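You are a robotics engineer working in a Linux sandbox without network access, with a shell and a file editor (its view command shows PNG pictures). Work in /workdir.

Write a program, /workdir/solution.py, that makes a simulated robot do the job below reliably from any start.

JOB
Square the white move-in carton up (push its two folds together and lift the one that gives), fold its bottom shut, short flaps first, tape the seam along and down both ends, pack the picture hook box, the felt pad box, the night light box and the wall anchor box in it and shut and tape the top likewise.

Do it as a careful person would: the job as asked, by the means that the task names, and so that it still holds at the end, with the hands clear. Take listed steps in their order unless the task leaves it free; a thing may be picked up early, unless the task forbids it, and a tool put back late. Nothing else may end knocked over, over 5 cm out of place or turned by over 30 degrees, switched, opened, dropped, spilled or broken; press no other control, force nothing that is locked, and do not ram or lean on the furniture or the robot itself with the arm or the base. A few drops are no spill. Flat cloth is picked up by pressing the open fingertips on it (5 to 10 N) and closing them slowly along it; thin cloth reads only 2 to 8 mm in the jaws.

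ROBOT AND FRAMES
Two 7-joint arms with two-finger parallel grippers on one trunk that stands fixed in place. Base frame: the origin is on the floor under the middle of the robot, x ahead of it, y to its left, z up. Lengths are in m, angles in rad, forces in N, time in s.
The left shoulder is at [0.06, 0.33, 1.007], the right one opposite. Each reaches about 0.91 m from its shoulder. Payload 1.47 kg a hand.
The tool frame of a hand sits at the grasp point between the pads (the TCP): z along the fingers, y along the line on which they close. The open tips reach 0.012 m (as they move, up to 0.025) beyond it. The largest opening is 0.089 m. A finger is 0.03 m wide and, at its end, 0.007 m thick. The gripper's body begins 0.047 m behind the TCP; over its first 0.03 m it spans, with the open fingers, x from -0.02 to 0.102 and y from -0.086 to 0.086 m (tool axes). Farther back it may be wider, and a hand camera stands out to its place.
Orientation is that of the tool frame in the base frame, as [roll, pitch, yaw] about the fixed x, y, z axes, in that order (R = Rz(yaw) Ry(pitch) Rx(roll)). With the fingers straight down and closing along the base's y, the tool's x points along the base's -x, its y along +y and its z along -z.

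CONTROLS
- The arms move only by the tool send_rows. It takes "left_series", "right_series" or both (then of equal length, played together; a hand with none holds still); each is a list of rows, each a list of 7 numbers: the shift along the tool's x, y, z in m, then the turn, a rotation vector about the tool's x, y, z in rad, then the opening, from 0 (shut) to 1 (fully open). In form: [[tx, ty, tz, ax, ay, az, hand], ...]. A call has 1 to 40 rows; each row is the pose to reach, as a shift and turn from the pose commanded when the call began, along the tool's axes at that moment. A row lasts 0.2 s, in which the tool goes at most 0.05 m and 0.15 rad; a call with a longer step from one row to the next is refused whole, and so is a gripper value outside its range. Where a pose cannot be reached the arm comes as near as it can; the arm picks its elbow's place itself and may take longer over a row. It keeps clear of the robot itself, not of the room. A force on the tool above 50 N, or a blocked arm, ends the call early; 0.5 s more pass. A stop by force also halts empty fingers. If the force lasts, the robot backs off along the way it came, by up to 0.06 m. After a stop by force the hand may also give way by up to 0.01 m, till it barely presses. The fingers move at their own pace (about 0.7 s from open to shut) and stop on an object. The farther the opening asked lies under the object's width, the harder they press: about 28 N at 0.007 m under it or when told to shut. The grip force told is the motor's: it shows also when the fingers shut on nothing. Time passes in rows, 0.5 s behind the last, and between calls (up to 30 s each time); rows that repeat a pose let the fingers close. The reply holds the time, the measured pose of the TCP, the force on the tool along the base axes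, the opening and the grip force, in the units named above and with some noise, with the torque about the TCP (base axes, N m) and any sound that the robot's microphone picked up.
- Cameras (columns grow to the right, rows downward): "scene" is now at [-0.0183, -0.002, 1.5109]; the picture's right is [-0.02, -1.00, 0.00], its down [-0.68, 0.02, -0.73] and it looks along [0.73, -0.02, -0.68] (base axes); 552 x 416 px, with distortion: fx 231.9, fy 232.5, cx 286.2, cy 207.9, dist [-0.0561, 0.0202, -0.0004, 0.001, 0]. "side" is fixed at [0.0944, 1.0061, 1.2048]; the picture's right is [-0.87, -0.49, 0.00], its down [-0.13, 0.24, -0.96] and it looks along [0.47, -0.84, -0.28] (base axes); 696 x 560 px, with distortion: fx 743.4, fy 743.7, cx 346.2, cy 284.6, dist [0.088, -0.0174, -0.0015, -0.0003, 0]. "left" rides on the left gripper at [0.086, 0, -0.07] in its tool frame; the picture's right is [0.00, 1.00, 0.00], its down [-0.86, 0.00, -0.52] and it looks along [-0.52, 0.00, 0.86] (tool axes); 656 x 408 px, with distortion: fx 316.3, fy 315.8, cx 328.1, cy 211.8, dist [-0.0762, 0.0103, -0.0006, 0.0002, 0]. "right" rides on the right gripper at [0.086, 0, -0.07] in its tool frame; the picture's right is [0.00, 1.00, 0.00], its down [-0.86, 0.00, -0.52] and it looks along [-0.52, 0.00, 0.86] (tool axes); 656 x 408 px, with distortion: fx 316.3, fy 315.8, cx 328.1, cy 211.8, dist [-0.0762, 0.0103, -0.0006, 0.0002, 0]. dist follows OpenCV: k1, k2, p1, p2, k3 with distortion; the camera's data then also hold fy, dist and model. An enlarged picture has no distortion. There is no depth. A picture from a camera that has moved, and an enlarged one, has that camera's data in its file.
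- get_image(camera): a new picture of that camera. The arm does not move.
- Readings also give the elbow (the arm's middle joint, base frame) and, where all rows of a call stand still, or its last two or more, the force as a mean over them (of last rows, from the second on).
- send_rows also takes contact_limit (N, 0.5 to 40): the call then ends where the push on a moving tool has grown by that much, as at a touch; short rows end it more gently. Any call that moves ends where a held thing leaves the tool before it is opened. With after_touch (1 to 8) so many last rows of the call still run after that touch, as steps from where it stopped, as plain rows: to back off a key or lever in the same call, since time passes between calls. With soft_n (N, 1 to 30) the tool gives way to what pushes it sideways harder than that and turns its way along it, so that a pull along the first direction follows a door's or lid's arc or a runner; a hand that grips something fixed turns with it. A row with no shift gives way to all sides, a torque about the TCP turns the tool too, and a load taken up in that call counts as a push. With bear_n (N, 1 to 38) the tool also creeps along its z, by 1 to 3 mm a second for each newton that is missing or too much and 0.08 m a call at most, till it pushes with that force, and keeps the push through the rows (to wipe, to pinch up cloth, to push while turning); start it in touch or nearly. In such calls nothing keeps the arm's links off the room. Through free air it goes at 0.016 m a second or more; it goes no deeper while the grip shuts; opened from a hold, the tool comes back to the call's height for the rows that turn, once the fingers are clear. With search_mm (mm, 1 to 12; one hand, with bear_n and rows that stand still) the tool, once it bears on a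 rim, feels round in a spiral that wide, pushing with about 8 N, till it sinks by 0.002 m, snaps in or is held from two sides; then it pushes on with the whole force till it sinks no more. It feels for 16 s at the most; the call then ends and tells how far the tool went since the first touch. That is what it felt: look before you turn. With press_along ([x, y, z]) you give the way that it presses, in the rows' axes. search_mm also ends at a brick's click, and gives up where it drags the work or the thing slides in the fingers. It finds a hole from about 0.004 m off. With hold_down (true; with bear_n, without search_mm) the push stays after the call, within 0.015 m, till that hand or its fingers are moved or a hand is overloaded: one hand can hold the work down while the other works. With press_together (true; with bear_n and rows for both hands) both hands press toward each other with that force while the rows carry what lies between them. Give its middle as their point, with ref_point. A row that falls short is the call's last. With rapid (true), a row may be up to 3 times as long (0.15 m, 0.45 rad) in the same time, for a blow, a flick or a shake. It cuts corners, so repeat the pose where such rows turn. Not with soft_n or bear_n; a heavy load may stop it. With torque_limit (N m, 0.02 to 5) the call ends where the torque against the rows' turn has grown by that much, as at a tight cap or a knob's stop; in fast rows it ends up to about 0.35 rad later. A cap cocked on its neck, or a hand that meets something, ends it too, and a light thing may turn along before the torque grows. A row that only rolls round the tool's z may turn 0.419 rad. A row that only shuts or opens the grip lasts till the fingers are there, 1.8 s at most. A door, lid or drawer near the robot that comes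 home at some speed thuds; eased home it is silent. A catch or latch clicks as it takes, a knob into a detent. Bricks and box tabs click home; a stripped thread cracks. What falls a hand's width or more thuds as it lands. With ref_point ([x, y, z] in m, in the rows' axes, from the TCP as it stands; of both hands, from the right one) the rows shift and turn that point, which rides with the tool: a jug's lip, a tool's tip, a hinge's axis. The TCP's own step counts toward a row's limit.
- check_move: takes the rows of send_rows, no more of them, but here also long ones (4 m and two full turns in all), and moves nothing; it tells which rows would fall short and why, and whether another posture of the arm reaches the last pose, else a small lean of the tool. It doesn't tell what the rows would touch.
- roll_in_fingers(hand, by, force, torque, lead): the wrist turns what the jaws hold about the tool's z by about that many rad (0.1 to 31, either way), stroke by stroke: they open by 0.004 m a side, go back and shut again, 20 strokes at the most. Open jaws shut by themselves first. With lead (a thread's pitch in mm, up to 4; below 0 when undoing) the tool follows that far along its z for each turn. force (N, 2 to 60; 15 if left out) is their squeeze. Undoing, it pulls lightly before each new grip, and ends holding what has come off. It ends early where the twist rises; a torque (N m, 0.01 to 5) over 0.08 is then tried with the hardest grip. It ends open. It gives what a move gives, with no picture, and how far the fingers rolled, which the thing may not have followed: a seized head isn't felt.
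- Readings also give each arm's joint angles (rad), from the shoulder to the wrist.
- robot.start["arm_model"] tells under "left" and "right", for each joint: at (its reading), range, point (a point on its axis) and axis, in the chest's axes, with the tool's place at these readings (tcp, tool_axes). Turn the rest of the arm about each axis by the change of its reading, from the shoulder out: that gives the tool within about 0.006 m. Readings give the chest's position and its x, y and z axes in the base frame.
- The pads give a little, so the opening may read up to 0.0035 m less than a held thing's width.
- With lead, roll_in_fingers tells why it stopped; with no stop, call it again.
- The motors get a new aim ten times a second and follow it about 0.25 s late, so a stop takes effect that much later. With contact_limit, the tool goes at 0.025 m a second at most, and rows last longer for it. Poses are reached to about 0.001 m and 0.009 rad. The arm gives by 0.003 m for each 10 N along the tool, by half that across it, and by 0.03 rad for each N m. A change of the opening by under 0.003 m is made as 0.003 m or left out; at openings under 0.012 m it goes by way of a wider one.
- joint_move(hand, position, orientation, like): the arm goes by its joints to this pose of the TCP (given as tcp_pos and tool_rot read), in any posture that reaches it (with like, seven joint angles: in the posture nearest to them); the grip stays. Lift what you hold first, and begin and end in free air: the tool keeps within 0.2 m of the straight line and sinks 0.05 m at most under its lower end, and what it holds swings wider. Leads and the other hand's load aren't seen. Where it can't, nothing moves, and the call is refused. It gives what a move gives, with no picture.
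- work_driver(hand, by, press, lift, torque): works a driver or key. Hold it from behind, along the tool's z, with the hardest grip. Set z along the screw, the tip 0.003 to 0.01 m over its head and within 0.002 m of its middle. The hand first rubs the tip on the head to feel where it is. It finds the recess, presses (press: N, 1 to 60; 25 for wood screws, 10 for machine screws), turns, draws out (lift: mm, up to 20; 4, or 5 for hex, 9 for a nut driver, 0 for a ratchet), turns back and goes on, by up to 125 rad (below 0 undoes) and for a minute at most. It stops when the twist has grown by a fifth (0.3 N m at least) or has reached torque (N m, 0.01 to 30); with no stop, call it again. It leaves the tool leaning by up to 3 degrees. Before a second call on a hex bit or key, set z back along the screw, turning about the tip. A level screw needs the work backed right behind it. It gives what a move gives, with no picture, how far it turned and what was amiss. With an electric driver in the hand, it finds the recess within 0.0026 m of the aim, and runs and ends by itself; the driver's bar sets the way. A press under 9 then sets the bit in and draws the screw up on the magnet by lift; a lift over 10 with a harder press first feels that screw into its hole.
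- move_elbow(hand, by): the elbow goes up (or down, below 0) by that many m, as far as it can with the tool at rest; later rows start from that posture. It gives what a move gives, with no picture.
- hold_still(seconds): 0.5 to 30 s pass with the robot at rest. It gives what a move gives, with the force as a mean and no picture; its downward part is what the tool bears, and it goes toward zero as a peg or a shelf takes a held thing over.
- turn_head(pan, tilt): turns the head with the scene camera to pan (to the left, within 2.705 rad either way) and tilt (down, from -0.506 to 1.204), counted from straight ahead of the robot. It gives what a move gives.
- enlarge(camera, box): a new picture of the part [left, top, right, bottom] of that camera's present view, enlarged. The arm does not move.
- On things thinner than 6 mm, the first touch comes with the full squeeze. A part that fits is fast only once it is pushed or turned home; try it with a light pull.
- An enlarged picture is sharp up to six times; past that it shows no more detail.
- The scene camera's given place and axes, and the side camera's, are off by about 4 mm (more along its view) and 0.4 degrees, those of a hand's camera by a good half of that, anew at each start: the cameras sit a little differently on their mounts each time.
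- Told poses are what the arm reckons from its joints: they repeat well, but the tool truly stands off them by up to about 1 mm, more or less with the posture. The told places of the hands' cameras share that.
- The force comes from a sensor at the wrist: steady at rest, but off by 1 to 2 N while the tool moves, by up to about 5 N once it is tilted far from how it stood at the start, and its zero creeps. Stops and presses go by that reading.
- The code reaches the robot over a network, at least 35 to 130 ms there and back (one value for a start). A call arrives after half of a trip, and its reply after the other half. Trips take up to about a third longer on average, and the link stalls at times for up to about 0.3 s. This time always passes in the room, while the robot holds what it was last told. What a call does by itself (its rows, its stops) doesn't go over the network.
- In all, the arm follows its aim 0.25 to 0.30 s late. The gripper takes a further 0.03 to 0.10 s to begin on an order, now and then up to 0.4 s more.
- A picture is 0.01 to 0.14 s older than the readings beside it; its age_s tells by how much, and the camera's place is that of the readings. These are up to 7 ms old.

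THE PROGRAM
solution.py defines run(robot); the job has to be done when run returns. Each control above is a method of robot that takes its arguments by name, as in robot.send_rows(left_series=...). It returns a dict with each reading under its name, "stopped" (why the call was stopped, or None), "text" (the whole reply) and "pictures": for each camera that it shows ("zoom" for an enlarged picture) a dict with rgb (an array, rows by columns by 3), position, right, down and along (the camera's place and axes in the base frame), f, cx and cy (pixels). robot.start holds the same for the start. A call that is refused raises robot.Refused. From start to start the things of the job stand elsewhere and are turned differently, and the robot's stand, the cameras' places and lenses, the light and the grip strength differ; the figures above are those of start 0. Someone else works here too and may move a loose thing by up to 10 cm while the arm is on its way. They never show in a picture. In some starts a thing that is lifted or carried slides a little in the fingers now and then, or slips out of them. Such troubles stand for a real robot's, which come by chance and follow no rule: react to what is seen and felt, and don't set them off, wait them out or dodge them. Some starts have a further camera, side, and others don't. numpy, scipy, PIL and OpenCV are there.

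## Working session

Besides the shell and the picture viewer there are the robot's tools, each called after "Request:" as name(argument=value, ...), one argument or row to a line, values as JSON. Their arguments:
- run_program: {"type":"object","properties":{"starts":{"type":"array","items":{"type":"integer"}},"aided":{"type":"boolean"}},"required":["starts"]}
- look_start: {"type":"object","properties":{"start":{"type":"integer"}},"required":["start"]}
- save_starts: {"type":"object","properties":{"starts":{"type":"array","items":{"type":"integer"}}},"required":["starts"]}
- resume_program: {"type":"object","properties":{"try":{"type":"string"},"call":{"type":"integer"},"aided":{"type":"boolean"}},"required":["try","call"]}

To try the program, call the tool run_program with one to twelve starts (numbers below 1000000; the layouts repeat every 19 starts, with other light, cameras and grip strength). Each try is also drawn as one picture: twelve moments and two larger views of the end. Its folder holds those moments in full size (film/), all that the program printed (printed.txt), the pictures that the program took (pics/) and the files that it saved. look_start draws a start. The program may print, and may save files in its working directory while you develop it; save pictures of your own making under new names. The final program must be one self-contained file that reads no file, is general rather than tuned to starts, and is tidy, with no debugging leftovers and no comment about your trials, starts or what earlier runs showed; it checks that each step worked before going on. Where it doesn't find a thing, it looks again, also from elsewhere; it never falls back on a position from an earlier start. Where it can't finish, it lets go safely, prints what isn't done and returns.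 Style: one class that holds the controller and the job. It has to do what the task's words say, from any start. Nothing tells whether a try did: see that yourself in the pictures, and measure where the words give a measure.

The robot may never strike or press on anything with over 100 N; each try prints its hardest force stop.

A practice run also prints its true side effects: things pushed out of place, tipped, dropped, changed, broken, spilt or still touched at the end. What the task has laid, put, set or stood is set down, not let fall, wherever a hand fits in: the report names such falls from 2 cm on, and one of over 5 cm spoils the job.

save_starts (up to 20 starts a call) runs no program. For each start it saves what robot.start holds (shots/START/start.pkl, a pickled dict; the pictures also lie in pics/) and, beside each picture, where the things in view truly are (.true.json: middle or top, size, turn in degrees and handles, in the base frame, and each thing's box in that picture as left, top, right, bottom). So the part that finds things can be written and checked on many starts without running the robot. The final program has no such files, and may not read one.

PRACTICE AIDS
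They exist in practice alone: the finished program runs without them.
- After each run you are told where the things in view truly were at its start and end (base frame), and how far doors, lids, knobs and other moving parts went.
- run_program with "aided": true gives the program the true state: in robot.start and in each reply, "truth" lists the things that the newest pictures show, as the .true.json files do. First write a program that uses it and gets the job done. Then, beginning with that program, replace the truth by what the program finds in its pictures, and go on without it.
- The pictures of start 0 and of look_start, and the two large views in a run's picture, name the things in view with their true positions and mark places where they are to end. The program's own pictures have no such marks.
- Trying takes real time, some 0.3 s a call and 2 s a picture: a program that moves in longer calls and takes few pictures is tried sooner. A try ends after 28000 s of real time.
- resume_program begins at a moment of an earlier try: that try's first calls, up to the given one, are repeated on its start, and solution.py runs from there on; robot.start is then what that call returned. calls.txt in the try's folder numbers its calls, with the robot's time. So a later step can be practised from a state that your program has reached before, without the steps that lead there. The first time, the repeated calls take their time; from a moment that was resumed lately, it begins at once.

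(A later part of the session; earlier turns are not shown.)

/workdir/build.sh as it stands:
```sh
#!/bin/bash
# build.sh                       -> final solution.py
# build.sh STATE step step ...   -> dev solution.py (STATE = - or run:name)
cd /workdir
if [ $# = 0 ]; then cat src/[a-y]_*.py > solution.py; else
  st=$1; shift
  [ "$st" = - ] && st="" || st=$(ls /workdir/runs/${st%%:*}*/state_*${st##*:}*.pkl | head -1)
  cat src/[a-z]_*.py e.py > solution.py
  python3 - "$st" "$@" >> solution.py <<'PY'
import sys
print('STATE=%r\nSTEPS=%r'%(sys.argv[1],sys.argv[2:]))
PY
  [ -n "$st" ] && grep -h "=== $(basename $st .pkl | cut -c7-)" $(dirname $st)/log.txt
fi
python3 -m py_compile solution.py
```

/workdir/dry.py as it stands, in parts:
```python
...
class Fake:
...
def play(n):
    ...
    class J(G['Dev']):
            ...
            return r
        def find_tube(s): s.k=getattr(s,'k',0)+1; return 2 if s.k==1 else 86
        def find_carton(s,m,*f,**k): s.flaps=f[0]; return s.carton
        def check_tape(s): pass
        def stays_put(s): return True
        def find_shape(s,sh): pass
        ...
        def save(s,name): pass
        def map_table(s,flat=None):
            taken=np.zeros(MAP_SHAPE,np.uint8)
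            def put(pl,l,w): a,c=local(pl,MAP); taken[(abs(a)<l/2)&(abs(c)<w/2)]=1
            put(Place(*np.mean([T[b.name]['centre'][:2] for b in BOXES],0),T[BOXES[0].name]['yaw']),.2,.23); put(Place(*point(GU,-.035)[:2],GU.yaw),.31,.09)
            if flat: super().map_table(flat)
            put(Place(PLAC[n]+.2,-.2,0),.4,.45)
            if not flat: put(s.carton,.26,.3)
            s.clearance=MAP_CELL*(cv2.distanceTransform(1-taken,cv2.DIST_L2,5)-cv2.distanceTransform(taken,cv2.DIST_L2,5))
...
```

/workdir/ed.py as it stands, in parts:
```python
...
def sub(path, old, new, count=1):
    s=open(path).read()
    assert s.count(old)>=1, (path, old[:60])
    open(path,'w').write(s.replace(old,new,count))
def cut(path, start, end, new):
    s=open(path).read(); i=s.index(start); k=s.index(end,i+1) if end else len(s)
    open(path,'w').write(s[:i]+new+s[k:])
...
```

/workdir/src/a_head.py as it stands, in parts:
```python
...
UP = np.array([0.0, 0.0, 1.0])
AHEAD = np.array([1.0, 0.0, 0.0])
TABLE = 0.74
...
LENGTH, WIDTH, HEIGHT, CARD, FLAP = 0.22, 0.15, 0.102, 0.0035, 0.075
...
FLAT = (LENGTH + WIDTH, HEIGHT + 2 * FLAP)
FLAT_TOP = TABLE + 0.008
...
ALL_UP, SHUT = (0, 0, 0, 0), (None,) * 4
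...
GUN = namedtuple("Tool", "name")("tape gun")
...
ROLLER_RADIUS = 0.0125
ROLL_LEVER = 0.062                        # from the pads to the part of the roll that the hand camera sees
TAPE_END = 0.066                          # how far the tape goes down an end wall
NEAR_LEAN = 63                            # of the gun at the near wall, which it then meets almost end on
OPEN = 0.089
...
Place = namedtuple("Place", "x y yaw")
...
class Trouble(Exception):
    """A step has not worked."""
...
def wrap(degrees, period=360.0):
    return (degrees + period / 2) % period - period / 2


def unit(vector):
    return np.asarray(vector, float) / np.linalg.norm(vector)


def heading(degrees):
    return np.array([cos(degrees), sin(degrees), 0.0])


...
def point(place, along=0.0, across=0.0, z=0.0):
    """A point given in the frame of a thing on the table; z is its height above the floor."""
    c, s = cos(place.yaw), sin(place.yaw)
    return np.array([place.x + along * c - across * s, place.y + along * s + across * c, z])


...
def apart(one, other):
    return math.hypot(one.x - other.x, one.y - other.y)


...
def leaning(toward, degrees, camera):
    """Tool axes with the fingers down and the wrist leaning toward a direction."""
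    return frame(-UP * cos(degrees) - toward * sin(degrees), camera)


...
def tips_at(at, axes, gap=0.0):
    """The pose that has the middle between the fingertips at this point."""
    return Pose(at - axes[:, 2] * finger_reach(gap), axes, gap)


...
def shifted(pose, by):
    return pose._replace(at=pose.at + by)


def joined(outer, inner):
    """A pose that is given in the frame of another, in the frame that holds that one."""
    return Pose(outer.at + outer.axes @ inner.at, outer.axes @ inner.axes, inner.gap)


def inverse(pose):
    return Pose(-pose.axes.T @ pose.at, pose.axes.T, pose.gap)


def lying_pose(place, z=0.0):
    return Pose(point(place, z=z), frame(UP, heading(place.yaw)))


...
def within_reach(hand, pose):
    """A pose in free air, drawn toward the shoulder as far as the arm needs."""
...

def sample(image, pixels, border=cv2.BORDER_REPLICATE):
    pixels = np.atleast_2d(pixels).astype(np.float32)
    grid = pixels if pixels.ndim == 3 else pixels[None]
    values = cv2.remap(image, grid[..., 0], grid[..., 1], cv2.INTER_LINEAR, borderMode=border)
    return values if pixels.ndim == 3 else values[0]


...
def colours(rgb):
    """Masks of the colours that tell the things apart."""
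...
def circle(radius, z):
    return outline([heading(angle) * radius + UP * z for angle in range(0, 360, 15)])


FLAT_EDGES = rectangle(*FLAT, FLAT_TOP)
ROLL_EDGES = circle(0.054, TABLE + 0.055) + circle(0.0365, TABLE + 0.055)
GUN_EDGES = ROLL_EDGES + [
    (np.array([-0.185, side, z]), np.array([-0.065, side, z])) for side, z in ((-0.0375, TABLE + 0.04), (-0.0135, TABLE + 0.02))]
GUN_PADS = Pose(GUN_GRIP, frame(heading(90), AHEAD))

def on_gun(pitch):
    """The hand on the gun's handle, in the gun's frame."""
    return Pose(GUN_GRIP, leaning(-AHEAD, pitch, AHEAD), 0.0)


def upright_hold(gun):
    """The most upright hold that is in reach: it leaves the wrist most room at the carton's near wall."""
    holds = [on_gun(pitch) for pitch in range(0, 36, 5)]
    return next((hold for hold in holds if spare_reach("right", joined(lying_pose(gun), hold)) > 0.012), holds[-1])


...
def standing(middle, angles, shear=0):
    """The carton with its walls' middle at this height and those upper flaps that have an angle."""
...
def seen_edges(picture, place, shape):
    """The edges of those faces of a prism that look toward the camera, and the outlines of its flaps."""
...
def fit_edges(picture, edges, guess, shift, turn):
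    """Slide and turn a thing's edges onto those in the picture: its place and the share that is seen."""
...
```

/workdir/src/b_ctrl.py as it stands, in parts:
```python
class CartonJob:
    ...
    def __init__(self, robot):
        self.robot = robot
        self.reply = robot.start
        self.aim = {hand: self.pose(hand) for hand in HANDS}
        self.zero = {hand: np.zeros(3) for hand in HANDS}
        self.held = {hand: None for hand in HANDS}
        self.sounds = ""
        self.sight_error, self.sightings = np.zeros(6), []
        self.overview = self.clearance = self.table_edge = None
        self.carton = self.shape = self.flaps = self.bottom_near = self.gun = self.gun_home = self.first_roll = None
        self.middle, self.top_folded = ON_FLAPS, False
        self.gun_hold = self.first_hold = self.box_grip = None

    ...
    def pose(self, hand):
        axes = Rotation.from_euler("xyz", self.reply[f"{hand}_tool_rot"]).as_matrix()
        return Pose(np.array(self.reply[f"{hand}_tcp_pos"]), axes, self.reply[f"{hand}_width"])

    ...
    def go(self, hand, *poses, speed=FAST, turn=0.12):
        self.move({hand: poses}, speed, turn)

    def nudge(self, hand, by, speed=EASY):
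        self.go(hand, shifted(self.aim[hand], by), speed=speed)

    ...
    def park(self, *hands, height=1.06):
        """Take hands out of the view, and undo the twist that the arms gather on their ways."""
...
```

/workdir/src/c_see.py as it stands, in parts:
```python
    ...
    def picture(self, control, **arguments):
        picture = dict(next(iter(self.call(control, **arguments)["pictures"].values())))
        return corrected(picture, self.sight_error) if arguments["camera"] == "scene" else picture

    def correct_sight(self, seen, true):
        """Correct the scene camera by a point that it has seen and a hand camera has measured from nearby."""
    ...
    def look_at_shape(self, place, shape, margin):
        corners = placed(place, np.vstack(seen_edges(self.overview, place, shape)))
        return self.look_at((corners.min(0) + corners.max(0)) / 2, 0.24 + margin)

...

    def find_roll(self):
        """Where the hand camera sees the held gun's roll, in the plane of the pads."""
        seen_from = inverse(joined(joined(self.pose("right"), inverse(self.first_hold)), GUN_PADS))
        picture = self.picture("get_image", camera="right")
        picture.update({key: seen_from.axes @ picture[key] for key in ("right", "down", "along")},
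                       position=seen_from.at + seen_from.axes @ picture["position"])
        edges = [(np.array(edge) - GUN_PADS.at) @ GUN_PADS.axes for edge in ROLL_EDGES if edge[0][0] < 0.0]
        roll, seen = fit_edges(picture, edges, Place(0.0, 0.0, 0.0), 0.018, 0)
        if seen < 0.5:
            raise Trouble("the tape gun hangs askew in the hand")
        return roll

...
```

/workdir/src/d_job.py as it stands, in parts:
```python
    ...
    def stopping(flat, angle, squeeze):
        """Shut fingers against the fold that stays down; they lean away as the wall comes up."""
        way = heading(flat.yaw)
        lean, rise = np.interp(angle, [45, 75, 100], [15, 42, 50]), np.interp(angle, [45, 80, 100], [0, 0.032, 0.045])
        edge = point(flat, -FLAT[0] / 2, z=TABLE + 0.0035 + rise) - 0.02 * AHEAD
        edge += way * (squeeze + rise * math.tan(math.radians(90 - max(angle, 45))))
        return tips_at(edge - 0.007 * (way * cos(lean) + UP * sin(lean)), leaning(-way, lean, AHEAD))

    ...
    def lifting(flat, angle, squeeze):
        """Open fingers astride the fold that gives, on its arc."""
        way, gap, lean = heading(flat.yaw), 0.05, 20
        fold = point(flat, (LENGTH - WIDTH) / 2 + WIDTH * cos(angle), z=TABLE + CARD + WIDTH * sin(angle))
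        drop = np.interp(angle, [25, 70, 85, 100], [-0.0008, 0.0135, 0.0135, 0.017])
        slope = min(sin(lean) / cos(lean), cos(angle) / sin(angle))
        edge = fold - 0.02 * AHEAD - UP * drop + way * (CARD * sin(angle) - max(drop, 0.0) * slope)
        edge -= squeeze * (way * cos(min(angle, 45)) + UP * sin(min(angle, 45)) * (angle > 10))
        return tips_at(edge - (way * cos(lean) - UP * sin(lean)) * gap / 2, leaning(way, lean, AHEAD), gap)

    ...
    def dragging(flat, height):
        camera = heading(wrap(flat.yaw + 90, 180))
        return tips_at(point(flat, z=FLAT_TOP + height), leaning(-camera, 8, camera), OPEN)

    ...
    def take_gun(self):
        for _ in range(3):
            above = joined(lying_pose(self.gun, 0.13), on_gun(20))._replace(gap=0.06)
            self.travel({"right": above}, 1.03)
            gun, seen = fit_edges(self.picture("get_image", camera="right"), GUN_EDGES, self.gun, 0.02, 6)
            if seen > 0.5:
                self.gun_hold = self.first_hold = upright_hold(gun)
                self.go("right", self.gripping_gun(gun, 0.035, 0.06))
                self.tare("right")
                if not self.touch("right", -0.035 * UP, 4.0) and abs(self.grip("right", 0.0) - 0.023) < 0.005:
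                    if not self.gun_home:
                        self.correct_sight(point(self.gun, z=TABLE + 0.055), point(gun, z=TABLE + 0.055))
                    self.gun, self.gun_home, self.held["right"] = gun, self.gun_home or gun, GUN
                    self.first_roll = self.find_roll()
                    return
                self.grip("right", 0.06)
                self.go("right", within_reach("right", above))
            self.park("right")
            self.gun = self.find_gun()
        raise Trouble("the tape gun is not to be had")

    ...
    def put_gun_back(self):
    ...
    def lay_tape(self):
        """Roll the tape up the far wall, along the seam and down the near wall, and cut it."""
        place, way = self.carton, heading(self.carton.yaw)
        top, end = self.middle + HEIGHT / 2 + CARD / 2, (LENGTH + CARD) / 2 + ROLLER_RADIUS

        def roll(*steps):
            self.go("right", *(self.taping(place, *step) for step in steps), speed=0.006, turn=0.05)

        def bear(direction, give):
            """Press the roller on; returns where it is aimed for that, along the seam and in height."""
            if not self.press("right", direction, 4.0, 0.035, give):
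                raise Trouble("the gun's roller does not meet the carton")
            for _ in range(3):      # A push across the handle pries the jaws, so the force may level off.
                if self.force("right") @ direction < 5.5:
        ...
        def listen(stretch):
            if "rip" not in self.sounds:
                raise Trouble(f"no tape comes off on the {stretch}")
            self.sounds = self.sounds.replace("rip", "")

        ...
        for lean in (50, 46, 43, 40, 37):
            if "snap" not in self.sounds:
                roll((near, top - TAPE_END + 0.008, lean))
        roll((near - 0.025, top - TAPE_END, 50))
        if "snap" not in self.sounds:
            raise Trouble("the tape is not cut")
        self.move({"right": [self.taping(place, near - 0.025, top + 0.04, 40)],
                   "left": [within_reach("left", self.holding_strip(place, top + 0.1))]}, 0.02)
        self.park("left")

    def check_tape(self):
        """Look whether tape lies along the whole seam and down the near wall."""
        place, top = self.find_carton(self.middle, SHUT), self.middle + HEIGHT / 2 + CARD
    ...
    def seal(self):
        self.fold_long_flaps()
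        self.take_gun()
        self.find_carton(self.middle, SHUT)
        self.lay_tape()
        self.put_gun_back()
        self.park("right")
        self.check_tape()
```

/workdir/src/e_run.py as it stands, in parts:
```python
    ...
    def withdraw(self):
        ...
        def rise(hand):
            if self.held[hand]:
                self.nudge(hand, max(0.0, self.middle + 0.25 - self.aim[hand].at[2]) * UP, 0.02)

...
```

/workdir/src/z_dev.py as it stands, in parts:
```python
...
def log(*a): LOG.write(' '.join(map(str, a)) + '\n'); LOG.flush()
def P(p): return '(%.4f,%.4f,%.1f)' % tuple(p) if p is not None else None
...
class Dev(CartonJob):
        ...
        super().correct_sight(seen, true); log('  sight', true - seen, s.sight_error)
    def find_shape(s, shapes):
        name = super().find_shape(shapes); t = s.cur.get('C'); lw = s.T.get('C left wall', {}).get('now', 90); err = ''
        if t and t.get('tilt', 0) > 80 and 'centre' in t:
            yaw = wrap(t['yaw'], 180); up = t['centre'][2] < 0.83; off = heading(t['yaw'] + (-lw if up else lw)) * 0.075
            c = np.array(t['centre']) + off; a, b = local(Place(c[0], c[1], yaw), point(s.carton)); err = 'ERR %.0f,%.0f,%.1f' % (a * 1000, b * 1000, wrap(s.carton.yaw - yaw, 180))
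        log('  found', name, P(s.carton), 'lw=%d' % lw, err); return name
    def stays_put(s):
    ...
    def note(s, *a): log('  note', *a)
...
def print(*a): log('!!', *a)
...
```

View /workdir/v/a.png

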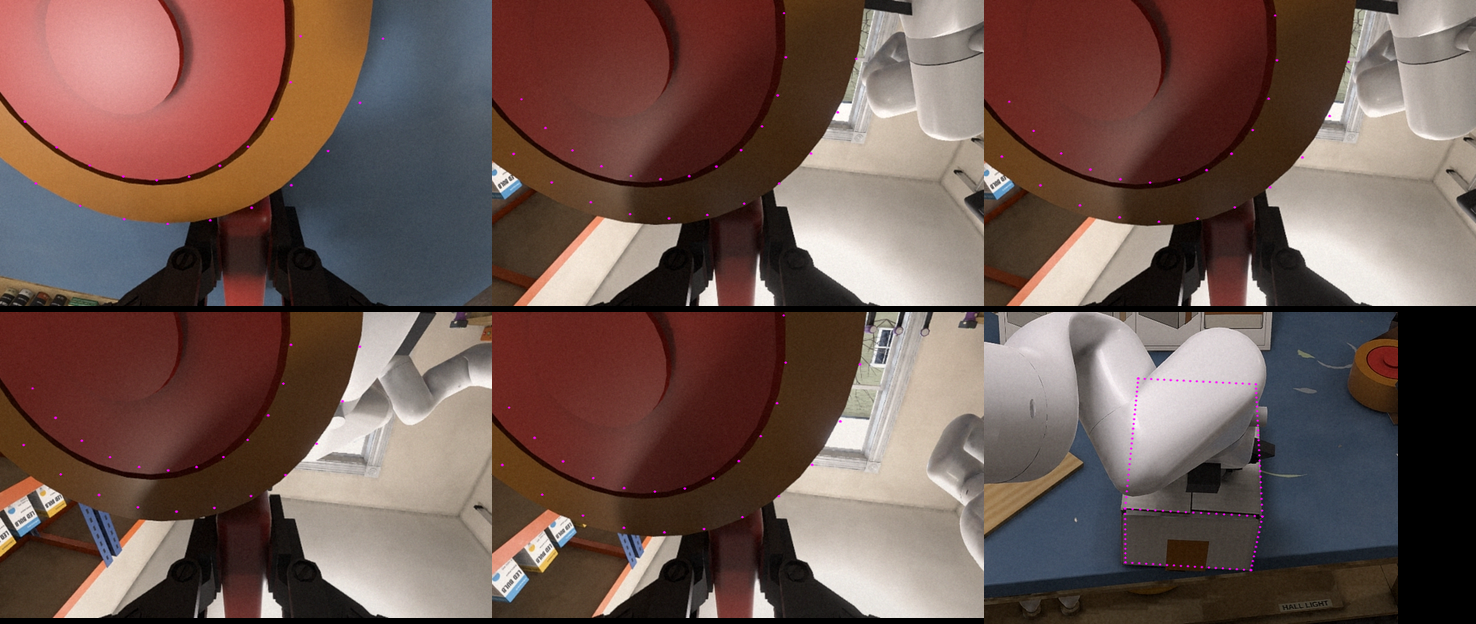

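```bash
cd /workdir; cat g.py; cat ed.py; ls runs/071_start11/pics | head -8; cat runs/071_start11/pics/$(ls runs/071_start11/pics | grep right.json | tail -1) | head -40 | tr -d '\n ' ; echo; for r in runs/06[6-9]* runs/071*; do echo $r $(grep -c 'note slip' $r/log.txt); done
```

```text
import os,sys,pickle,tempfile
os.chdir(tempfile.mkdtemp()); G={}
exec(compile(open('/workdir/solution.py').read(),'solution.py','exec'),G); globals().update({k:v for k,v in G.items() if k!='print'})
j=CartonJob.__new__(CartonJob); j.gun_hold=GUN_HOLD
import re
def sub(path, old, new, count=1):
    s=open(path).read()
    assert s.count(old)>=1, (path, old[:60])
    open(path,'w').write(s.replace(old,new,count))
def cut(path, start, end, new):
    s=open(path).read(); i=s.index(start); k=s.index(end,i+1) if end else len(s)
    open(path,'w').write(s[:i]+new+s[k:])
A,B,C,D,E,Z=('/workdir/src/%s.py'%n for n in ('a_head','b_ctrl','c_see','d_job','e_run','z_dev'))
000_left.json
000_left.png
000_right.json
000_right.png
000_scene.json
000_scene.png
000_side.json
000_side.png
{"position":[0.4602,-0.4793,1.2105],"right":[-0.0051,-1.0,-0.001],"down":[-0.97,0.0051,-0.243],"along":[0.243,-0.0002,-0.97],"f":316.3,"cx":328.1,"cy":211.8,"fy":315.8,"dist":[-0.0762,0.0103,-0.0006,0.0002,0],"model":"radial","age_s":0.045}
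runs/066_start5 3
runs/066_start7 6
runs/067_start7 0
runs/068_start7 0
runs/069_start1 3
runs/069_start2 3
runs/069_start3 0
runs/069_start4 0
runs/071_start11 4
runs/071_start15 6
runs/071_start18 3
runs/071_start4 0
```

```bash
cd /workdir; sed -i 's/; j.gun_hold=GUN_HOLD//' g.py; cat > rolls.py <<'E'
exec(open('/workdir/g.py').read())
import glob,json
from PIL import Image
def load(p):
    d=json.load(open(p[:-4]+'.json')); d['rgb']=np.array(Image.open(p).convert('RGB')); return d
def inpads(d,pitch):
    hold=on_gun(pitch); s=inverse(joined(inverse(hold),GUN_PADS))
    al=unit([-0.515,0,0.857]); r=np.array([0,1.,0]); dn=np.cross(al,r)
    return dict(d,position=s.at+s.axes@[0.086,0,-0.07],right=s.axes@r,down=s.axes@dn,along=s.axes@al)
def dataset():
  out=[]
  for run in sorted(glob.glob('/workdir/runs/06[6-9]*')+glob.glob('/workdir/runs/07*')):
    pitch=None
    for p in sorted(glob.glob(run+'/pics/*_right.png')):
        d=load(p); m=colours(d['rgb'])
        if (m['red']|m['orange']).mean()<0.25: continue
        first=d['position'][2]<0.9 and d['along'][2]<-0.6
        if first: pitch=round((31-math.degrees(math.acos(-d['along'][2]))*np.sign(-d['along'][0]))/5)*5
        if pitch is None: continue
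        out.append((p.split('/')[-3]+'/'+p.split('/')[-1][:3],first,pitch,inpads(d,pitch)))
  return out
if __name__=='__main__':
  ds=dataset(); pickle.dump(ds,open('/workdir/rolls.pkl','wb'))
  ims=[]
  for n,f,pi,d in ds:
    m=colours(cv2.blur(d['rgb'],(3,3))); im=d['rgb'].copy(); im[m['orange']]=(0,255,0); im[m['red']&~m['orange']]=(0,0,255); ims.append(cv2.resize(im,(219,136),interpolation=cv2.INTER_AREA))
  print([(n[4:],int(f),pi) for n,f,pi,d in ds])
  while len(ims)%7: ims.append(ims[0]*0)
  Image.fromarray(np.vstack([np.hstack(ims[i:i+7]) for i in range(0,len(ims),7)])).save('/workdir/v/a.png')
E
python3 rolls.py
```

```text
[('start5/242', 1, 20), ('start5/246', 0, 20), ('start5/250', 0, 20), ('start5/280', 0, 20), ('start1/166', 1, 0), ('start1/172', 0, 0), ('start1/175', 0, 0), ('start1/205', 0, 0), ('start2/156', 1, 0), ('start2/162', 0, 0), ('start2/166', 0, 0), ('start2/210', 0, 0), ('start11/179', 1, 0), ('start11/185', 0, 0), ('start11/233', 1, 0), ('start11/238', 0, 0), ('start11/242', 0, 0), ('start11/268', 0, 0), ('start11/317', 1, 0), ('start11/323', 0, 0), ('start11/326', 0, 0), ('start18/149', 1, 0), ('start18/154', 0, 0), ('start18/158', 0, 0), ('start18/196', 0, 0), ('start18/433', 1, 0)]
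```

View /workdir/v/a.png

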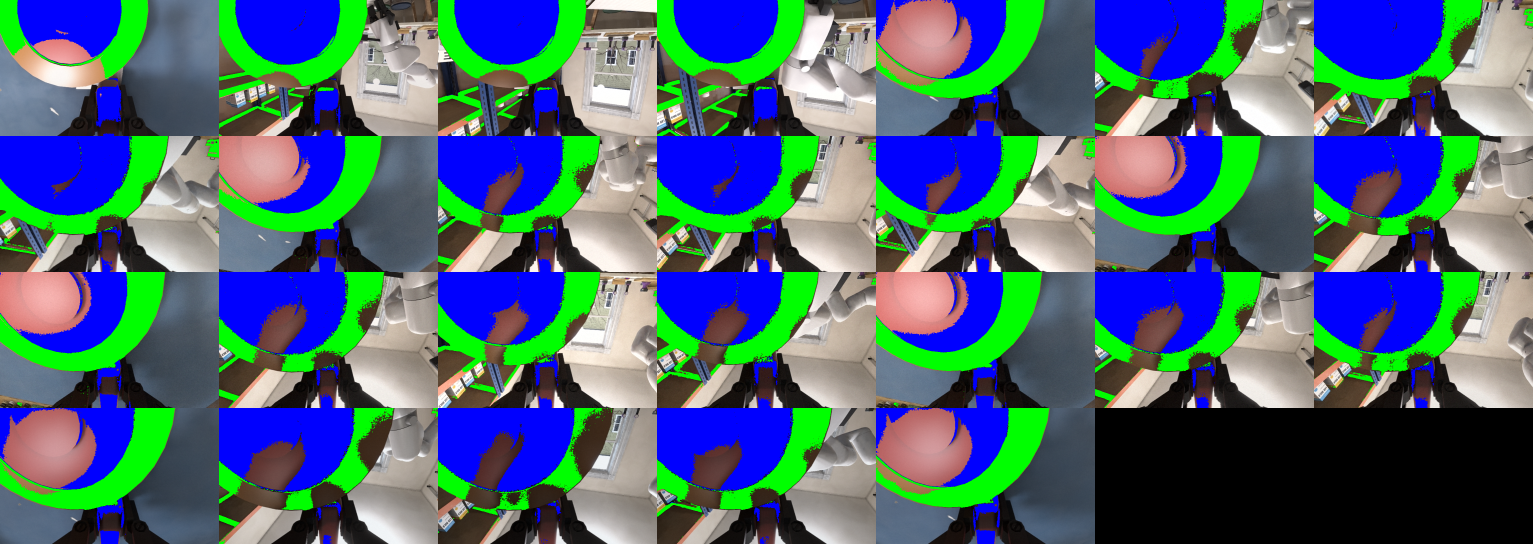

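```bash
cd /workdir; cat > roll2.py <<'E'
exec(open('/workdir/g.py').read())
from PIL import Image
ds=pickle.load(open('/workdir/rolls.pkl','rb')); ims=[]
def rays(picture,pixels):
    lens=np.array([[picture['f'],0,picture['cx']],[0,picture.get('fy') or picture['f'],picture['cy']],[0,0,1]])
    flat=cv2.undistortPoints(np.float64(pixels)[:,None],lens,np.float64(picture['dist']))[:,0]
    return picture['along']+flat@np.array([picture['right'],picture['down']])
for n,f,pi,d in ds:
    r,g,b=np.moveaxis(cv2.blur(d['rgb'].astype(np.float32),(5,5)),-1,0)
    red=cv2.morphologyEx(np.uint8((r-b>12)&(g-b<0.27*(r-b))),cv2.MORPH_OPEN,np.ones((9,9),np.uint8))
    rim=max(cv2.findContours(red,cv2.RETR_EXTERNAL,cv2.CHAIN_APPROX_NONE)[0],key=cv2.contourArea)[::4,0]
    rim=rim[((rim>0)&(rim<np.array(red.shape[::-1])-1)).all(1)]
    R=rays(d,rim)
    def misfit(s):
        pads=joined(GUN_PADS,inverse(lying_pose(Place(s[0],0,s[1]*1000),s[2])))
        eye=pads.at+pads.axes@d['position']; w=R@pads.axes.T
        p=eye+w*((TABLE+0.055-eye[2])/w[:,2:]); return np.hypot(p[:,0],p[:,1])-0.0365
    s=least_squares(misfit,np.zeros(3),loss='soft_l1',f_scale=0.0003)
    print(n[4:],int(f),np.round(s.x*1000,1),'%.2f'%(abs(misfit(s.x))<0.001).mean(),len(rim))
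    im=d['rgb'].copy()
    for u in rim: cv2.circle(im,(int(u[0]),int(u[1])),3,(0,255,0),-1)
    ims.append(cv2.resize(im,(219,136),interpolation=cv2.INTER_AREA))
while len(ims)%7: ims.append(ims[0]*0)
Image.fromarray(np.vstack([np.hstack(ims[i:i+7]) for i in range(0,len(ims),7)])).save('/workdir/v/a.png')
E
python3 roll2.py; for r in 066_start5 069_start1 069_start2 071_start18; do grep -E -B3 'note slip' runs/$r/log.txt | grep -oE 'inhand=[^ ]*' | tr '\n' ' '; echo; done
```

```text
start5/242 1 [ 0.1 -1.1  3. ] 0.99 128
start5/246 0 [-0.2 -2.   3.1] 0.94 132
start5/250 0 [-0.2 -1.9  3.1] 0.92 132
start5/280 0 [ 0.8 -1.9  3.1] 0.94 130
start1/166 1 [0.5 2.7 0.6] 1.00 130
start1/172 0 [-0.2  1.6  0.6] 1.00 132
start1/175 0 [0.1 1.5 0.5] 1.00 131
start1/205 0 [0.2 1.8 0.4] 1.00 132
start2/156 1 [-0.3  4.8  1.6] 1.00 128
start2/162 0 [-1.2  3.7  1.9] 1.00 130
start2/166 0 [-1.3  3.8  1.8] 1.00 131
start2/210 0 [-0.5  3.9  1.6] 1.00 130
start11/179 1 [-1.4  3.4  1.4] 1.00 132
start11/185 0 [-2.1  2.3  1.2] 1.00 133
start11/233 1 [-2.1  3.6  1.4] 1.00 132
start11/238 0 [-2.9  2.5  1.3] 1.00 134
start11/242 0 [1.8 5.4 1.2] 1.00 128
start11/268 0 [1.8 5.8 1.5] 1.00 126
start11/317 1 [-0.6  2.7  1.7] 1.00 130
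start11/323 0 [-1.3  1.8  1.4] 1.00 132
start11/326 0 [-1.3  1.8  1.3] 1.00 133
start18/149 1 [ 1.1 -0.6  0.3] 1.00 132
start18/154 0 [ 0.9 -1.9  0. ] 1.00 134
start18/158 0 [ 0.8 -1.9  0. ] 1.00 134
start18/196 0 [ 1.4 -1.8 -0. ] 1.00 134
start18/433 1 [2.2 0.2 0.5] 1.00 130
inhand=48,-18,6/-1 inhand=48,-16,6/-1 inhand=48,-16,6/0 inhand=50,-18,8/0 
inhand=44,-18,8/0 inhand=44,-18,8/-1 inhand=44,-18,8/0 inhand=44,-18,8/-1 inhand=44,-16,6/-1 inhand=44,-18,8/-1 
inhand=48,-18,8/-1 inhand=48,-16,10/0 inhand=50,-16,10/0 inhand=50,-18,8/0 
inhand=42,-18,8/0 inhand=44,-18,8/0 inhand=44,-16,8/-1 inhand=44,-16,10/0 inhand=44,-18,8/-1 
```

```bash
cd /workdir; cat > p1.py <<'E'
from ed import *
# fold direction
sub(A,'def lying_pose(', '''def crosswise(place):
    """The direction across a thing that points away from the robot."""
    return heading(wrap(place.yaw + 90, 180))


def lying_pose(''')
sub(D,'''        edge = point(flat, -FLAT[0] / 2, z=TABLE + 0.0035 + rise) - 0.02 * AHEAD''','''        edge = point(flat, -FLAT[0] / 2, z=TABLE + CARD + rise) - 0.02 * crosswise(flat)''')
sub(D,'leaning(-way, lean, AHEAD))','leaning(-way, lean, crosswise(flat)))')
sub(D,'edge = fold - 0.02 * AHEAD -','edge = fold - 0.02 * crosswise(flat) -')
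sub(D,'leaning(way, lean, AHEAD), gap)','leaning(way, lean, crosswise(flat)), gap)')
sub(D,'''        camera = heading(wrap(flat.yaw + 90, 180))
        return tips_at(point(flat, z=FLAT_TOP + height), leaning(-camera, 8, camera), OPEN)''','''        return tips_at(point(flat, z=FLAT_TOP + height), leaning(-crosswise(flat), 8, crosswise(flat)), OPEN)''')
# roll
sub(A,'''ROLL_LEVER = 0.062                        # from the pads to the part of the roll that the hand camera sees
''','''HUB_RADIUS, ROLL_RADIUS, ROLL_TOP = 0.0365, 0.054, TABLE + 0.055
''')
cut(A,'ROLL_EDGES = ','GUN_PADS = ','''GUN_EDGES = circle(ROLL_RADIUS, ROLL_TOP) + circle(HUB_RADIUS, ROLL_TOP) + [
    (np.array([-0.185, side, z]), np.array([-0.065, side, z]))
    for side, z in ((-0.0375, TABLE + 0.04), (-0.0135, TABLE + 0.02))]
''')
sub(A,'def upright_hold(','''def slipped(hold, along, turn, aside=0.0):
    """A hold on the gun after that has slid along the pads and turned between them (in rad)."""
    pads = joined(GUN_PADS, inverse(lying_pose(Place(along, 0.0, math.degrees(turn)), aside)))
    return joined(pads, joined(inverse(GUN_PADS), hold))


def upright_hold(''')
sub(A,'def sample(','''def sight_lines(picture, pixels):
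    """The directions in which the camera sees these pixels."""
    lens = np.array([[picture["f"], 0, picture["cx"]], [0, picture.get("fy") or picture["f"], picture["cy"]], [0, 0, 1]])
    level = cv2.undistortPoints(np.float64(pixels)[:, None], lens, np.float64(picture.get("dist") or [0] * 5))[:, 0]
    return picture["along"] + level @ np.array([picture["right"], picture["down"]])


def sample(''')
cut(C,'    def find_roll(','    def map_table(','''    def find_slip(self):
        """How the held gun lies between the pads, by the rim of its red hub in the hand camera's picture."""
        def misfit(slip):
            to_gun = joined(slipped(self.first_hold, *slip), inverse(self.pose("right")))
            eye, ways = to_gun.at + to_gun.axes @ picture["position"], lines @ to_gun.axes.T
            return np.linalg.norm(eye[:2] + ways[:, :2] * (ROLL_TOP - eye[2]) / ways[:, 2:], axis=1) - HUB_RADIUS

        picture = self.picture("get_image", camera="right")
        r, g, b = cv2.split(cv2.blur(np.float32(picture["rgb"]), (5, 5)))
        red = cv2.morphologyEx(np.uint8((r - b > 12) & (g - b < 0.27 * (r - b))), cv2.MORPH_OPEN, np.ones((9, 9), np.uint8))
        blobs, _ = cv2.findContours(red, cv2.RETR_EXTERNAL, cv2.CHAIN_APPROX_NONE)
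        rim = max(blobs, key=cv2.contourArea, default=np.zeros((0, 1, 2)))[::4, 0]
        rim = rim[((rim > 0) & (rim + 1 < red.shape[::-1])).all(1)]
        if len(rim) > 30:
            lines = sight_lines(picture, rim)
            fit = least_squares(misfit, np.zeros(3), loss="soft_l1", f_scale=0.0003)
            if np.mean(abs(fit.fun) < 0.001) > 0.6 and abs(fit.x[2]) < 0.008:
                return fit.x[:2]
        raise Trouble("the tape gun hangs askew in the hand")

    def check_hold(self):
        """Allow for how far the gun has slid and turned between the pads since it was taken."""
        slip = self.find_slip() - self.first_slip
        self.gun_hold = slipped(self.first_hold, *slip)
        self.note('slip', np.round(slip * [1000, 57.3], 1))

''')
sub(B,'self.gun_home = self.first_roll = None','self.gun_home = self.first_slip = None')
sub(D,'''                    self.gun, self.gun_home, self.held["right"] = gun, self.gun_home or gun, GUN
                    self.first_roll = self.find_roll()
''','''                    self.gun, self.gun_home, self.first_slip = gun, self.gun_home or gun, self.find_slip()
                    self.held["right"] = GUN
''')
sub(D,'self.correct_sight(point(self.gun, z=TABLE + 0.055), point(gun, z=TABLE + 0.055))','self.correct_sight(point(self.gun, z=ROLL_TOP), point(gun, z=ROLL_TOP))')
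# hidden carton
cut(C,'    def stays_put(','    def find_tube(','''    def glimpse(self, shape, shift, turn):
        """The place of the carton while the hands hide a part of it, or None."""
        picture = self.look_at_shape(self.carton, shape, 0.75 * shift)
        place, seen = fit_edges(picture, seen_edges(picture, self.carton, shape), self.carton, shift, turn)
        return place if seen > 0.4 else None

    def stays_put(self):
        place = self.glimpse(self.shape, 0.11, 0)
        return place is not None and apart(place, self.carton) < 0.006

''')
sub(D,'''        self.take_gun()
        self.find_carton(self.middle, SHUT)
        self.lay_tape()
        self.put_gun_back()
        self.park("right")
''','''        self.take_gun()
        self.carton = self.glimpse(standing(self.middle, SHUT), 0.015, 5) or self.carton
        missed = self.lay_tape()
        self.put_gun_back()
        self.park("right")
        if missed:
            raise Trouble(f"no tape has come off on the {missed[0]}")
''')
sub(D,'''and down the near wall, and cut it."""
        place, way = self.carton, heading(self.carton.yaw)''','''and down the near wall, and cut it.

        Returns the stretches on which no tape was heard to unroll.
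        """
        place, way, missed = self.carton, heading(self.carton.yaw), []''')
sub(D,'''                raise Trouble(f"no tape comes off on the {stretch}")''','''                missed.append(stretch)''')
sub(D,'''        self.park("left")

    def check_tape''','''        self.park("left")
        return missed

    def check_tape''')
sub(E,'''                self.nudge(hand, max(0.0, self.middle + 0.25 - self.aim[hand].at[2]) * UP, 0.02)''','''                raised = shifted(self.aim[hand], max(0.0, self.middle + 0.25 - self.aim[hand].at[2]) * UP)
                self.go(hand, within_reach(hand, raised), speed=0.02)''')
sub(Z,'''    def stays_put(s):''','''    def glimpse(s, shape, shift, turn):
        r = super().glimpse(shape, shift, turn)
        if turn: log('  note glimpse', P(r), s.err(r) if r else '')
        return r
    def stays_put(s):''')
sub(Z,'''    def find_shape(s, shapes):
        name = super().find_shape(shapes); t = s.cur.get('C');''','''    def err(s, place):
        t = s.cur.get('C');''')
sub(Z,"point(s.carton)); err = 'ERR %.0f,%.0f,%.1f' % (a * 1000, b * 1000, wrap(s.carton.yaw - yaw, 180))","point(place)); err = 'ERR %.0f,%.0f,%.1f' % (a * 1000, b * 1000, wrap(place.yaw - yaw, 180))")
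sub(Z,"""        log('  found', name, P(s.carton), 'lw=%d' % lw, err); return name""","""        return 'lw=%d ' % lw + err
    def find_shape(s, shapes):
        name = super().find_shape(shapes); log('  found', str(name).replace('None', '-').replace(' ', ''), P(s.carton), s.err(s.carton)); return name""")
E
python3 p1.py; ./build.sh - '0:'; cat dry.py; time python3 dry.py 2>&1 | tail -50 | cut -c1-220
```

```text
# dry run of the dev solution.py on a kinematic fake robot: python3 dry.py [starts]
import os,sys,pickle,json,glob,inspect,tempfile
os.chdir(tempfile.mkdtemp()); G={}
exec(compile(open('/workdir/solution.py').read(),'solution.py','exec'),G); globals().update({k:v for k,v in G.items() if k!='print'})
def truth(n):
    T={}
    for f in glob.glob('/workdir/shots/%d/pics/*.true.json'%n):
        d=json.load(open(f)); d=d if isinstance(d,list) else d.get('things',d)
        for t in d: T[t['name']]=t
    return T
class Fake:
    class Refused(Exception): pass
    def __init__(s,n):
        s.start=pickle.load(open('/workdir/shots/%d/start.pkl'%n,'rb')); s.r=dict(s.start); s.worst={}; s.calls=0
    def rep(s,**k): s.calls+=1; return dict(s.r,text='heard rip snap',stopped=None,**k)
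    def send_rows(s,**a):
        for h in HANDS:
            rows=a.get(h+'_series')
            if not rows: continue
            assert len(rows)<=40
            at=np.array(s.r[h+'_tcp_pos']); R=Rotation.from_euler('xyz',s.r[h+'_tool_rot']); last=np.zeros(6)
            for r in rows:
                assert np.linalg.norm(r[:3]-last[:3])<=.0501; last=np.array(r[:6])
                p=Pose(at+R.apply(r[:3]),(R*Rotation.from_rotvec(r[3:6])).as_matrix()); sp=float(spare_reach(h,p))
                if sp<0:
                    key=next(f.function for f in inspect.stack()[1:] if f.function not in('call','send','move','go','nudge','travel','play','roll','hover','touch'))+'.'+h[0]; s.worst[key]=min(s.worst.get(key,(1,)),(round(sp,3),round(float(p.at[2]),2)))
            s.r[h+'_tcp_pos']=p.at; s.r[h+'_tool_rot']=Rotation.from_matrix(p.axes).as_euler('xyz'); s.r[h+'_finger_force']=20
            s.r[h+'_width']=r[6]*OPEN+.005 if r[6]>0.01 else 0.023
            tw=swing_twist(p.axes)[1]; tw=LEAST_TWIST[h]+(tw-LEAST_TWIST[h])%360
            s.r[h+'_joint angles']=[0]*6+[SIDES[h]*math.radians(tw-bearing(p.at-SHOULDERS[h]))]
        return s.rep()
    def hold_still(s,**a): return s.rep()
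    turn_head=hold_still
    def get_image(s,camera,**a): return s.rep(pictures={camera:s.start['pictures'][camera]})
    enlarge=get_image
def play(n):
    T=truth(n); rob=Fake(n); G['fit_edges']=lambda p,e,g,*a:(g,0.9)
    def tp(name): t=T[name]; return Place(*t['centre'][:2],t['yaw'])
    class J(G['Dev']):
        def force(s,h): return np.array([0.,9,-5])
        def press(s,*a,**k): return True
        def touch(s,h,by,newtons=2.0): s.nudge(h,by*(1 if newtons==4 else .5)); return newtons!=4
        def find_flat(s): return FL
        def find_gun(s): return GU
        def find_box(s,box): return s.aside.get(box) or tp(box.name)
        def put_aside(s,h):
            b=s.held[h]; super().put_aside(h); s.aside[b]=s.lastspot; rob.worst['aside '+b.name[:4]+h[0]]=tuple(np.round(s.lastspot,2).tolist())
        def best_spot(s,*a):
            r=s.lastspot=super().best_spot(*a)
            if os.environ.get('V'): print('   ',np.round(r,2),'room %.3f foot %.3f'%(s.room(placed(r,a[2])[None])[0],placed(r,a[3])[:,0].min()-s.table_edge),np.round([1000*spare_reach(h,p) for h,p in a[4](r)]).astype(int))
            return r
        def find_tube(s): s.k=getattr(s,'k',0)+1; return 2 if s.k==1 else 86
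        def find_carton(s,m,*f,**k): s.flaps=f[0]; return s.carton
        def check_tape(s): pass
        def stays_put(s): return True
        def find_shape(s,sh): pass
        def lies_inside(s,*a): return True
        def save(s,name): pass
        def map_table(s,flat=None):
            taken=np.zeros(MAP_SHAPE,np.uint8)
            def put(pl,l,w): a,c=local(pl,MAP); taken[(abs(a)<l/2)&(abs(c)<w/2)]=1
            put(Place(*np.mean([T[b.name]['centre'][:2] for b in BOXES],0),T[BOXES[0].name]['yaw']),.2,.23); put(Place(*point(GU,-.035)[:2],GU.yaw),.31,.09)
            if flat: super().map_table(flat)
            put(Place(PLAC[n]+.2,-.2,0),.4,.45)
            if not flat: put(s.carton,.26,.3)
            s.clearance=MAP_CELL*(cv2.distanceTransform(1-taken,cv2.DIST_L2,5)-cv2.distanceTransform(taken,cv2.DIST_L2,5))
    FL,GU=LAY[n]; J.aside={}; j=J(rob)
    for _,steps in j.stages():
        for st in steps:
            st()
            if getattr(st,'__name__','') in('swing_round','turn_upright'): rob.worst[st.__name__[:2]]=tuple(np.round(j.carton,2).tolist())
    print(n,rob.calls,' '.join('%s=%s'%kv for kv in rob.worst.items()).replace(', ',','))
PLAC=dict(enumerate([.89,.8,.92,.88,.83,.92,.91,.85,.91,.9,.84,.84,.88,.85,.89,.91,.88,.85,.92]))
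if not os.path.exists('/workdir/lay.pkl'):
    LAY={}
    GUNS=[(.78,-.60,0),(.67,-.6,0),(.76,-.58,0),(.72,-.66,0),(.7,-.58,-6),(.76,-.62,0),(.7,-.5,15),(.68,-.53,8),(.79,-.52,12),(.63,-.56,8),(.73,-.63,0),(.63,-.62,2),(.68,-.63,0),(.72,-.55,18),(.75,-.6,3),(.77,-.69,0),(.78,-.52,22),(.67,-.51,24),(.79,-.52,7)]
    for n in range(19):
        T=truth(n); t=T['white move-in carton inside']; b=T['white move-in carton back wall'] if 'white move-in carton back wall' in T else None
        y=t['yaw']; pl=Place(*t['top'][:2],y); LAY[n]=(tuple([*point(pl,.075,.045)[:2],y]),GUNS[n])
    pickle.dump(LAY,open('/workdir/lay.pkl','wb'))
LAY={n:(Place(*a),Place(*b)) for n,(a,b) in pickle.load(open('/workdir/lay.pkl','rb')).items()}
for n in map(int,sys.argv[1:] or range(19)): play(n)
Traceback (most recent call last):
  File "/workdir/dry.py", line 82, in <module>
    for n in map(int,sys.argv[1:] or range(19)): play(n)
                                                 ~~~~^^^
  File "/workdir/dry.py", line 70, in play
    st()
    ~~^^
  File "solution.py", line 1555, in seal
    self.take_gun()
    ~~~~~~~~~~~~~^^
  File "solution.py", line 1447, in take_gun
    self.gun, self.gun_home, self.first_slip = gun, self.gun_home or gun, self.find_slip()
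                                                                          ~~~~~~~~~~~~~~^^
  File "solution.py", line 797, in find_slip
    lines = sight_lines(picture, rim)
  File "solution.py", line 238, in sight_lines
    level = cv2.undistortPoints(np.float64(pixels)[:, None], lens, np.float64(picture.get("dist") or [0] * 5))[:, 0]
                                                                              ^^^^^^^^^^^^^^^^^^^^^^^^^^^^^^
ValueError: The truth value of an array with more than one element is ambiguous. Use a.any() or a.all()
real	0m1.057s
user	0m0.935s
sys	0m0.103s
```

```bash
cd /workdir; python3 - <<'E'
from ed import *
sub(A,'np.float64(picture.get("dist") or [0] * 5))','np.float64(picture.get("dist", np.zeros(5))))')
sub('dry.py','        def check_tape(s): pass','        def check_tape(s): pass\n        def find_slip(s): return np.zeros(2)')
import pickle
print({n:(type(p['dist']).__name__ if 'dist' in p else None) for n in range(19) for p in [pickle.load(open(f'shots/{n}/start.pkl','rb'))['pictures']['right']]})
E
./build.sh - '0:'; time python3 dry.py 2>&1 | tail -50 | cut -c1-260
```

```text
{0: 'ndarray', 1: 'ndarray', 2: 'ndarray', 3: 'ndarray', 4: 'ndarray', 5: 'ndarray', 6: 'ndarray', 7: 'ndarray', 8: 'ndarray', 9: 'ndarray', 10: 'ndarray', 11: 'ndarray', 12: 'ndarray', 13: 'ndarray', 14: 'ndarray', 15: 'ndarray', 16: 'ndarray', 17: 'ndarray', 18: 'ndarray'}
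solution.py:1666: UserWarning: Gimbal lock detected. Setting third angle to zero since it is not possible to uniquely determine all angles.
  r = super().call(control, **a); s.n += 1; s.truth(r)
0 326 sw=(0.62,-0.15,-14.0) tu=(0.62,-0.13,-14.0)
1 324 sw=(0.57,-0.16,-2.0) tu=(0.57,-0.16,-2.0)
2 321 sw=(0.58,-0.17,-6.0) tu=(0.58,-0.16,-6.0)
3 340 sw=(0.6,-0.19,-10.0) tu=(0.58,-0.18,-6.0) aside walll=(0.58,0.28,-20.0)
4 324 sw=(0.58,-0.17,-6.0) tu=(0.58,-0.16,-6.0)
5 342 sw=(0.64,-0.13,-18.0) tu=(0.64,-0.1,-14.0) aside nighl=(0.62,0.26,-20.0) aside walll=(0.62,0.26,-20.0)
6 317 stand_up.l=(-0.0,0.92) sw=(0.58,-0.17,-6.0) tu=(0.58,-0.16,-6.0)
7 325 sw=(0.58,-0.17,-6.0) tu=(0.58,-0.16,-6.0)
8 330 sw=(0.63,-0.14,-18.0) tu=(0.63,-0.12,-14.0)
9 329 sw=(0.56,-0.22,-6.0) tu=(0.56,-0.21,-2.0)
10 328 sw=(0.58,-0.17,-6.0) tu=(0.58,-0.16,-6.0)
11 334 sw=(0.56,-0.28,-10.0) tu=(0.51,-0.28,2.0)
12 326 sw=(0.58,-0.17,-6.0) tu=(0.58,-0.16,-6.0)
13 332 sw=(0.59,-0.22,-10.0) tu=(0.57,-0.21,-6.0)
14 333 sw=(0.55,-0.19,-2.0) tu=(0.57,-0.2,-6.0)
15 342 sw=(0.62,-0.15,-22.0) tu=(0.61,-0.15,-22.0) aside nighl=(0.6,0.32,-20.0)
16 314 sw=(0.65,-0.11,-18.0) tu=(0.64,-0.1,-14.0)
17 327 sw=(0.58,-0.17,-6.0) tu=(0.58,-0.16,-6.0)
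18 326 sw=(0.63,-0.17,-18.0) tu=(0.62,-0.15,-10.0)
real	0m16.007s
user	0m14.836s
sys	0m0.626s
```

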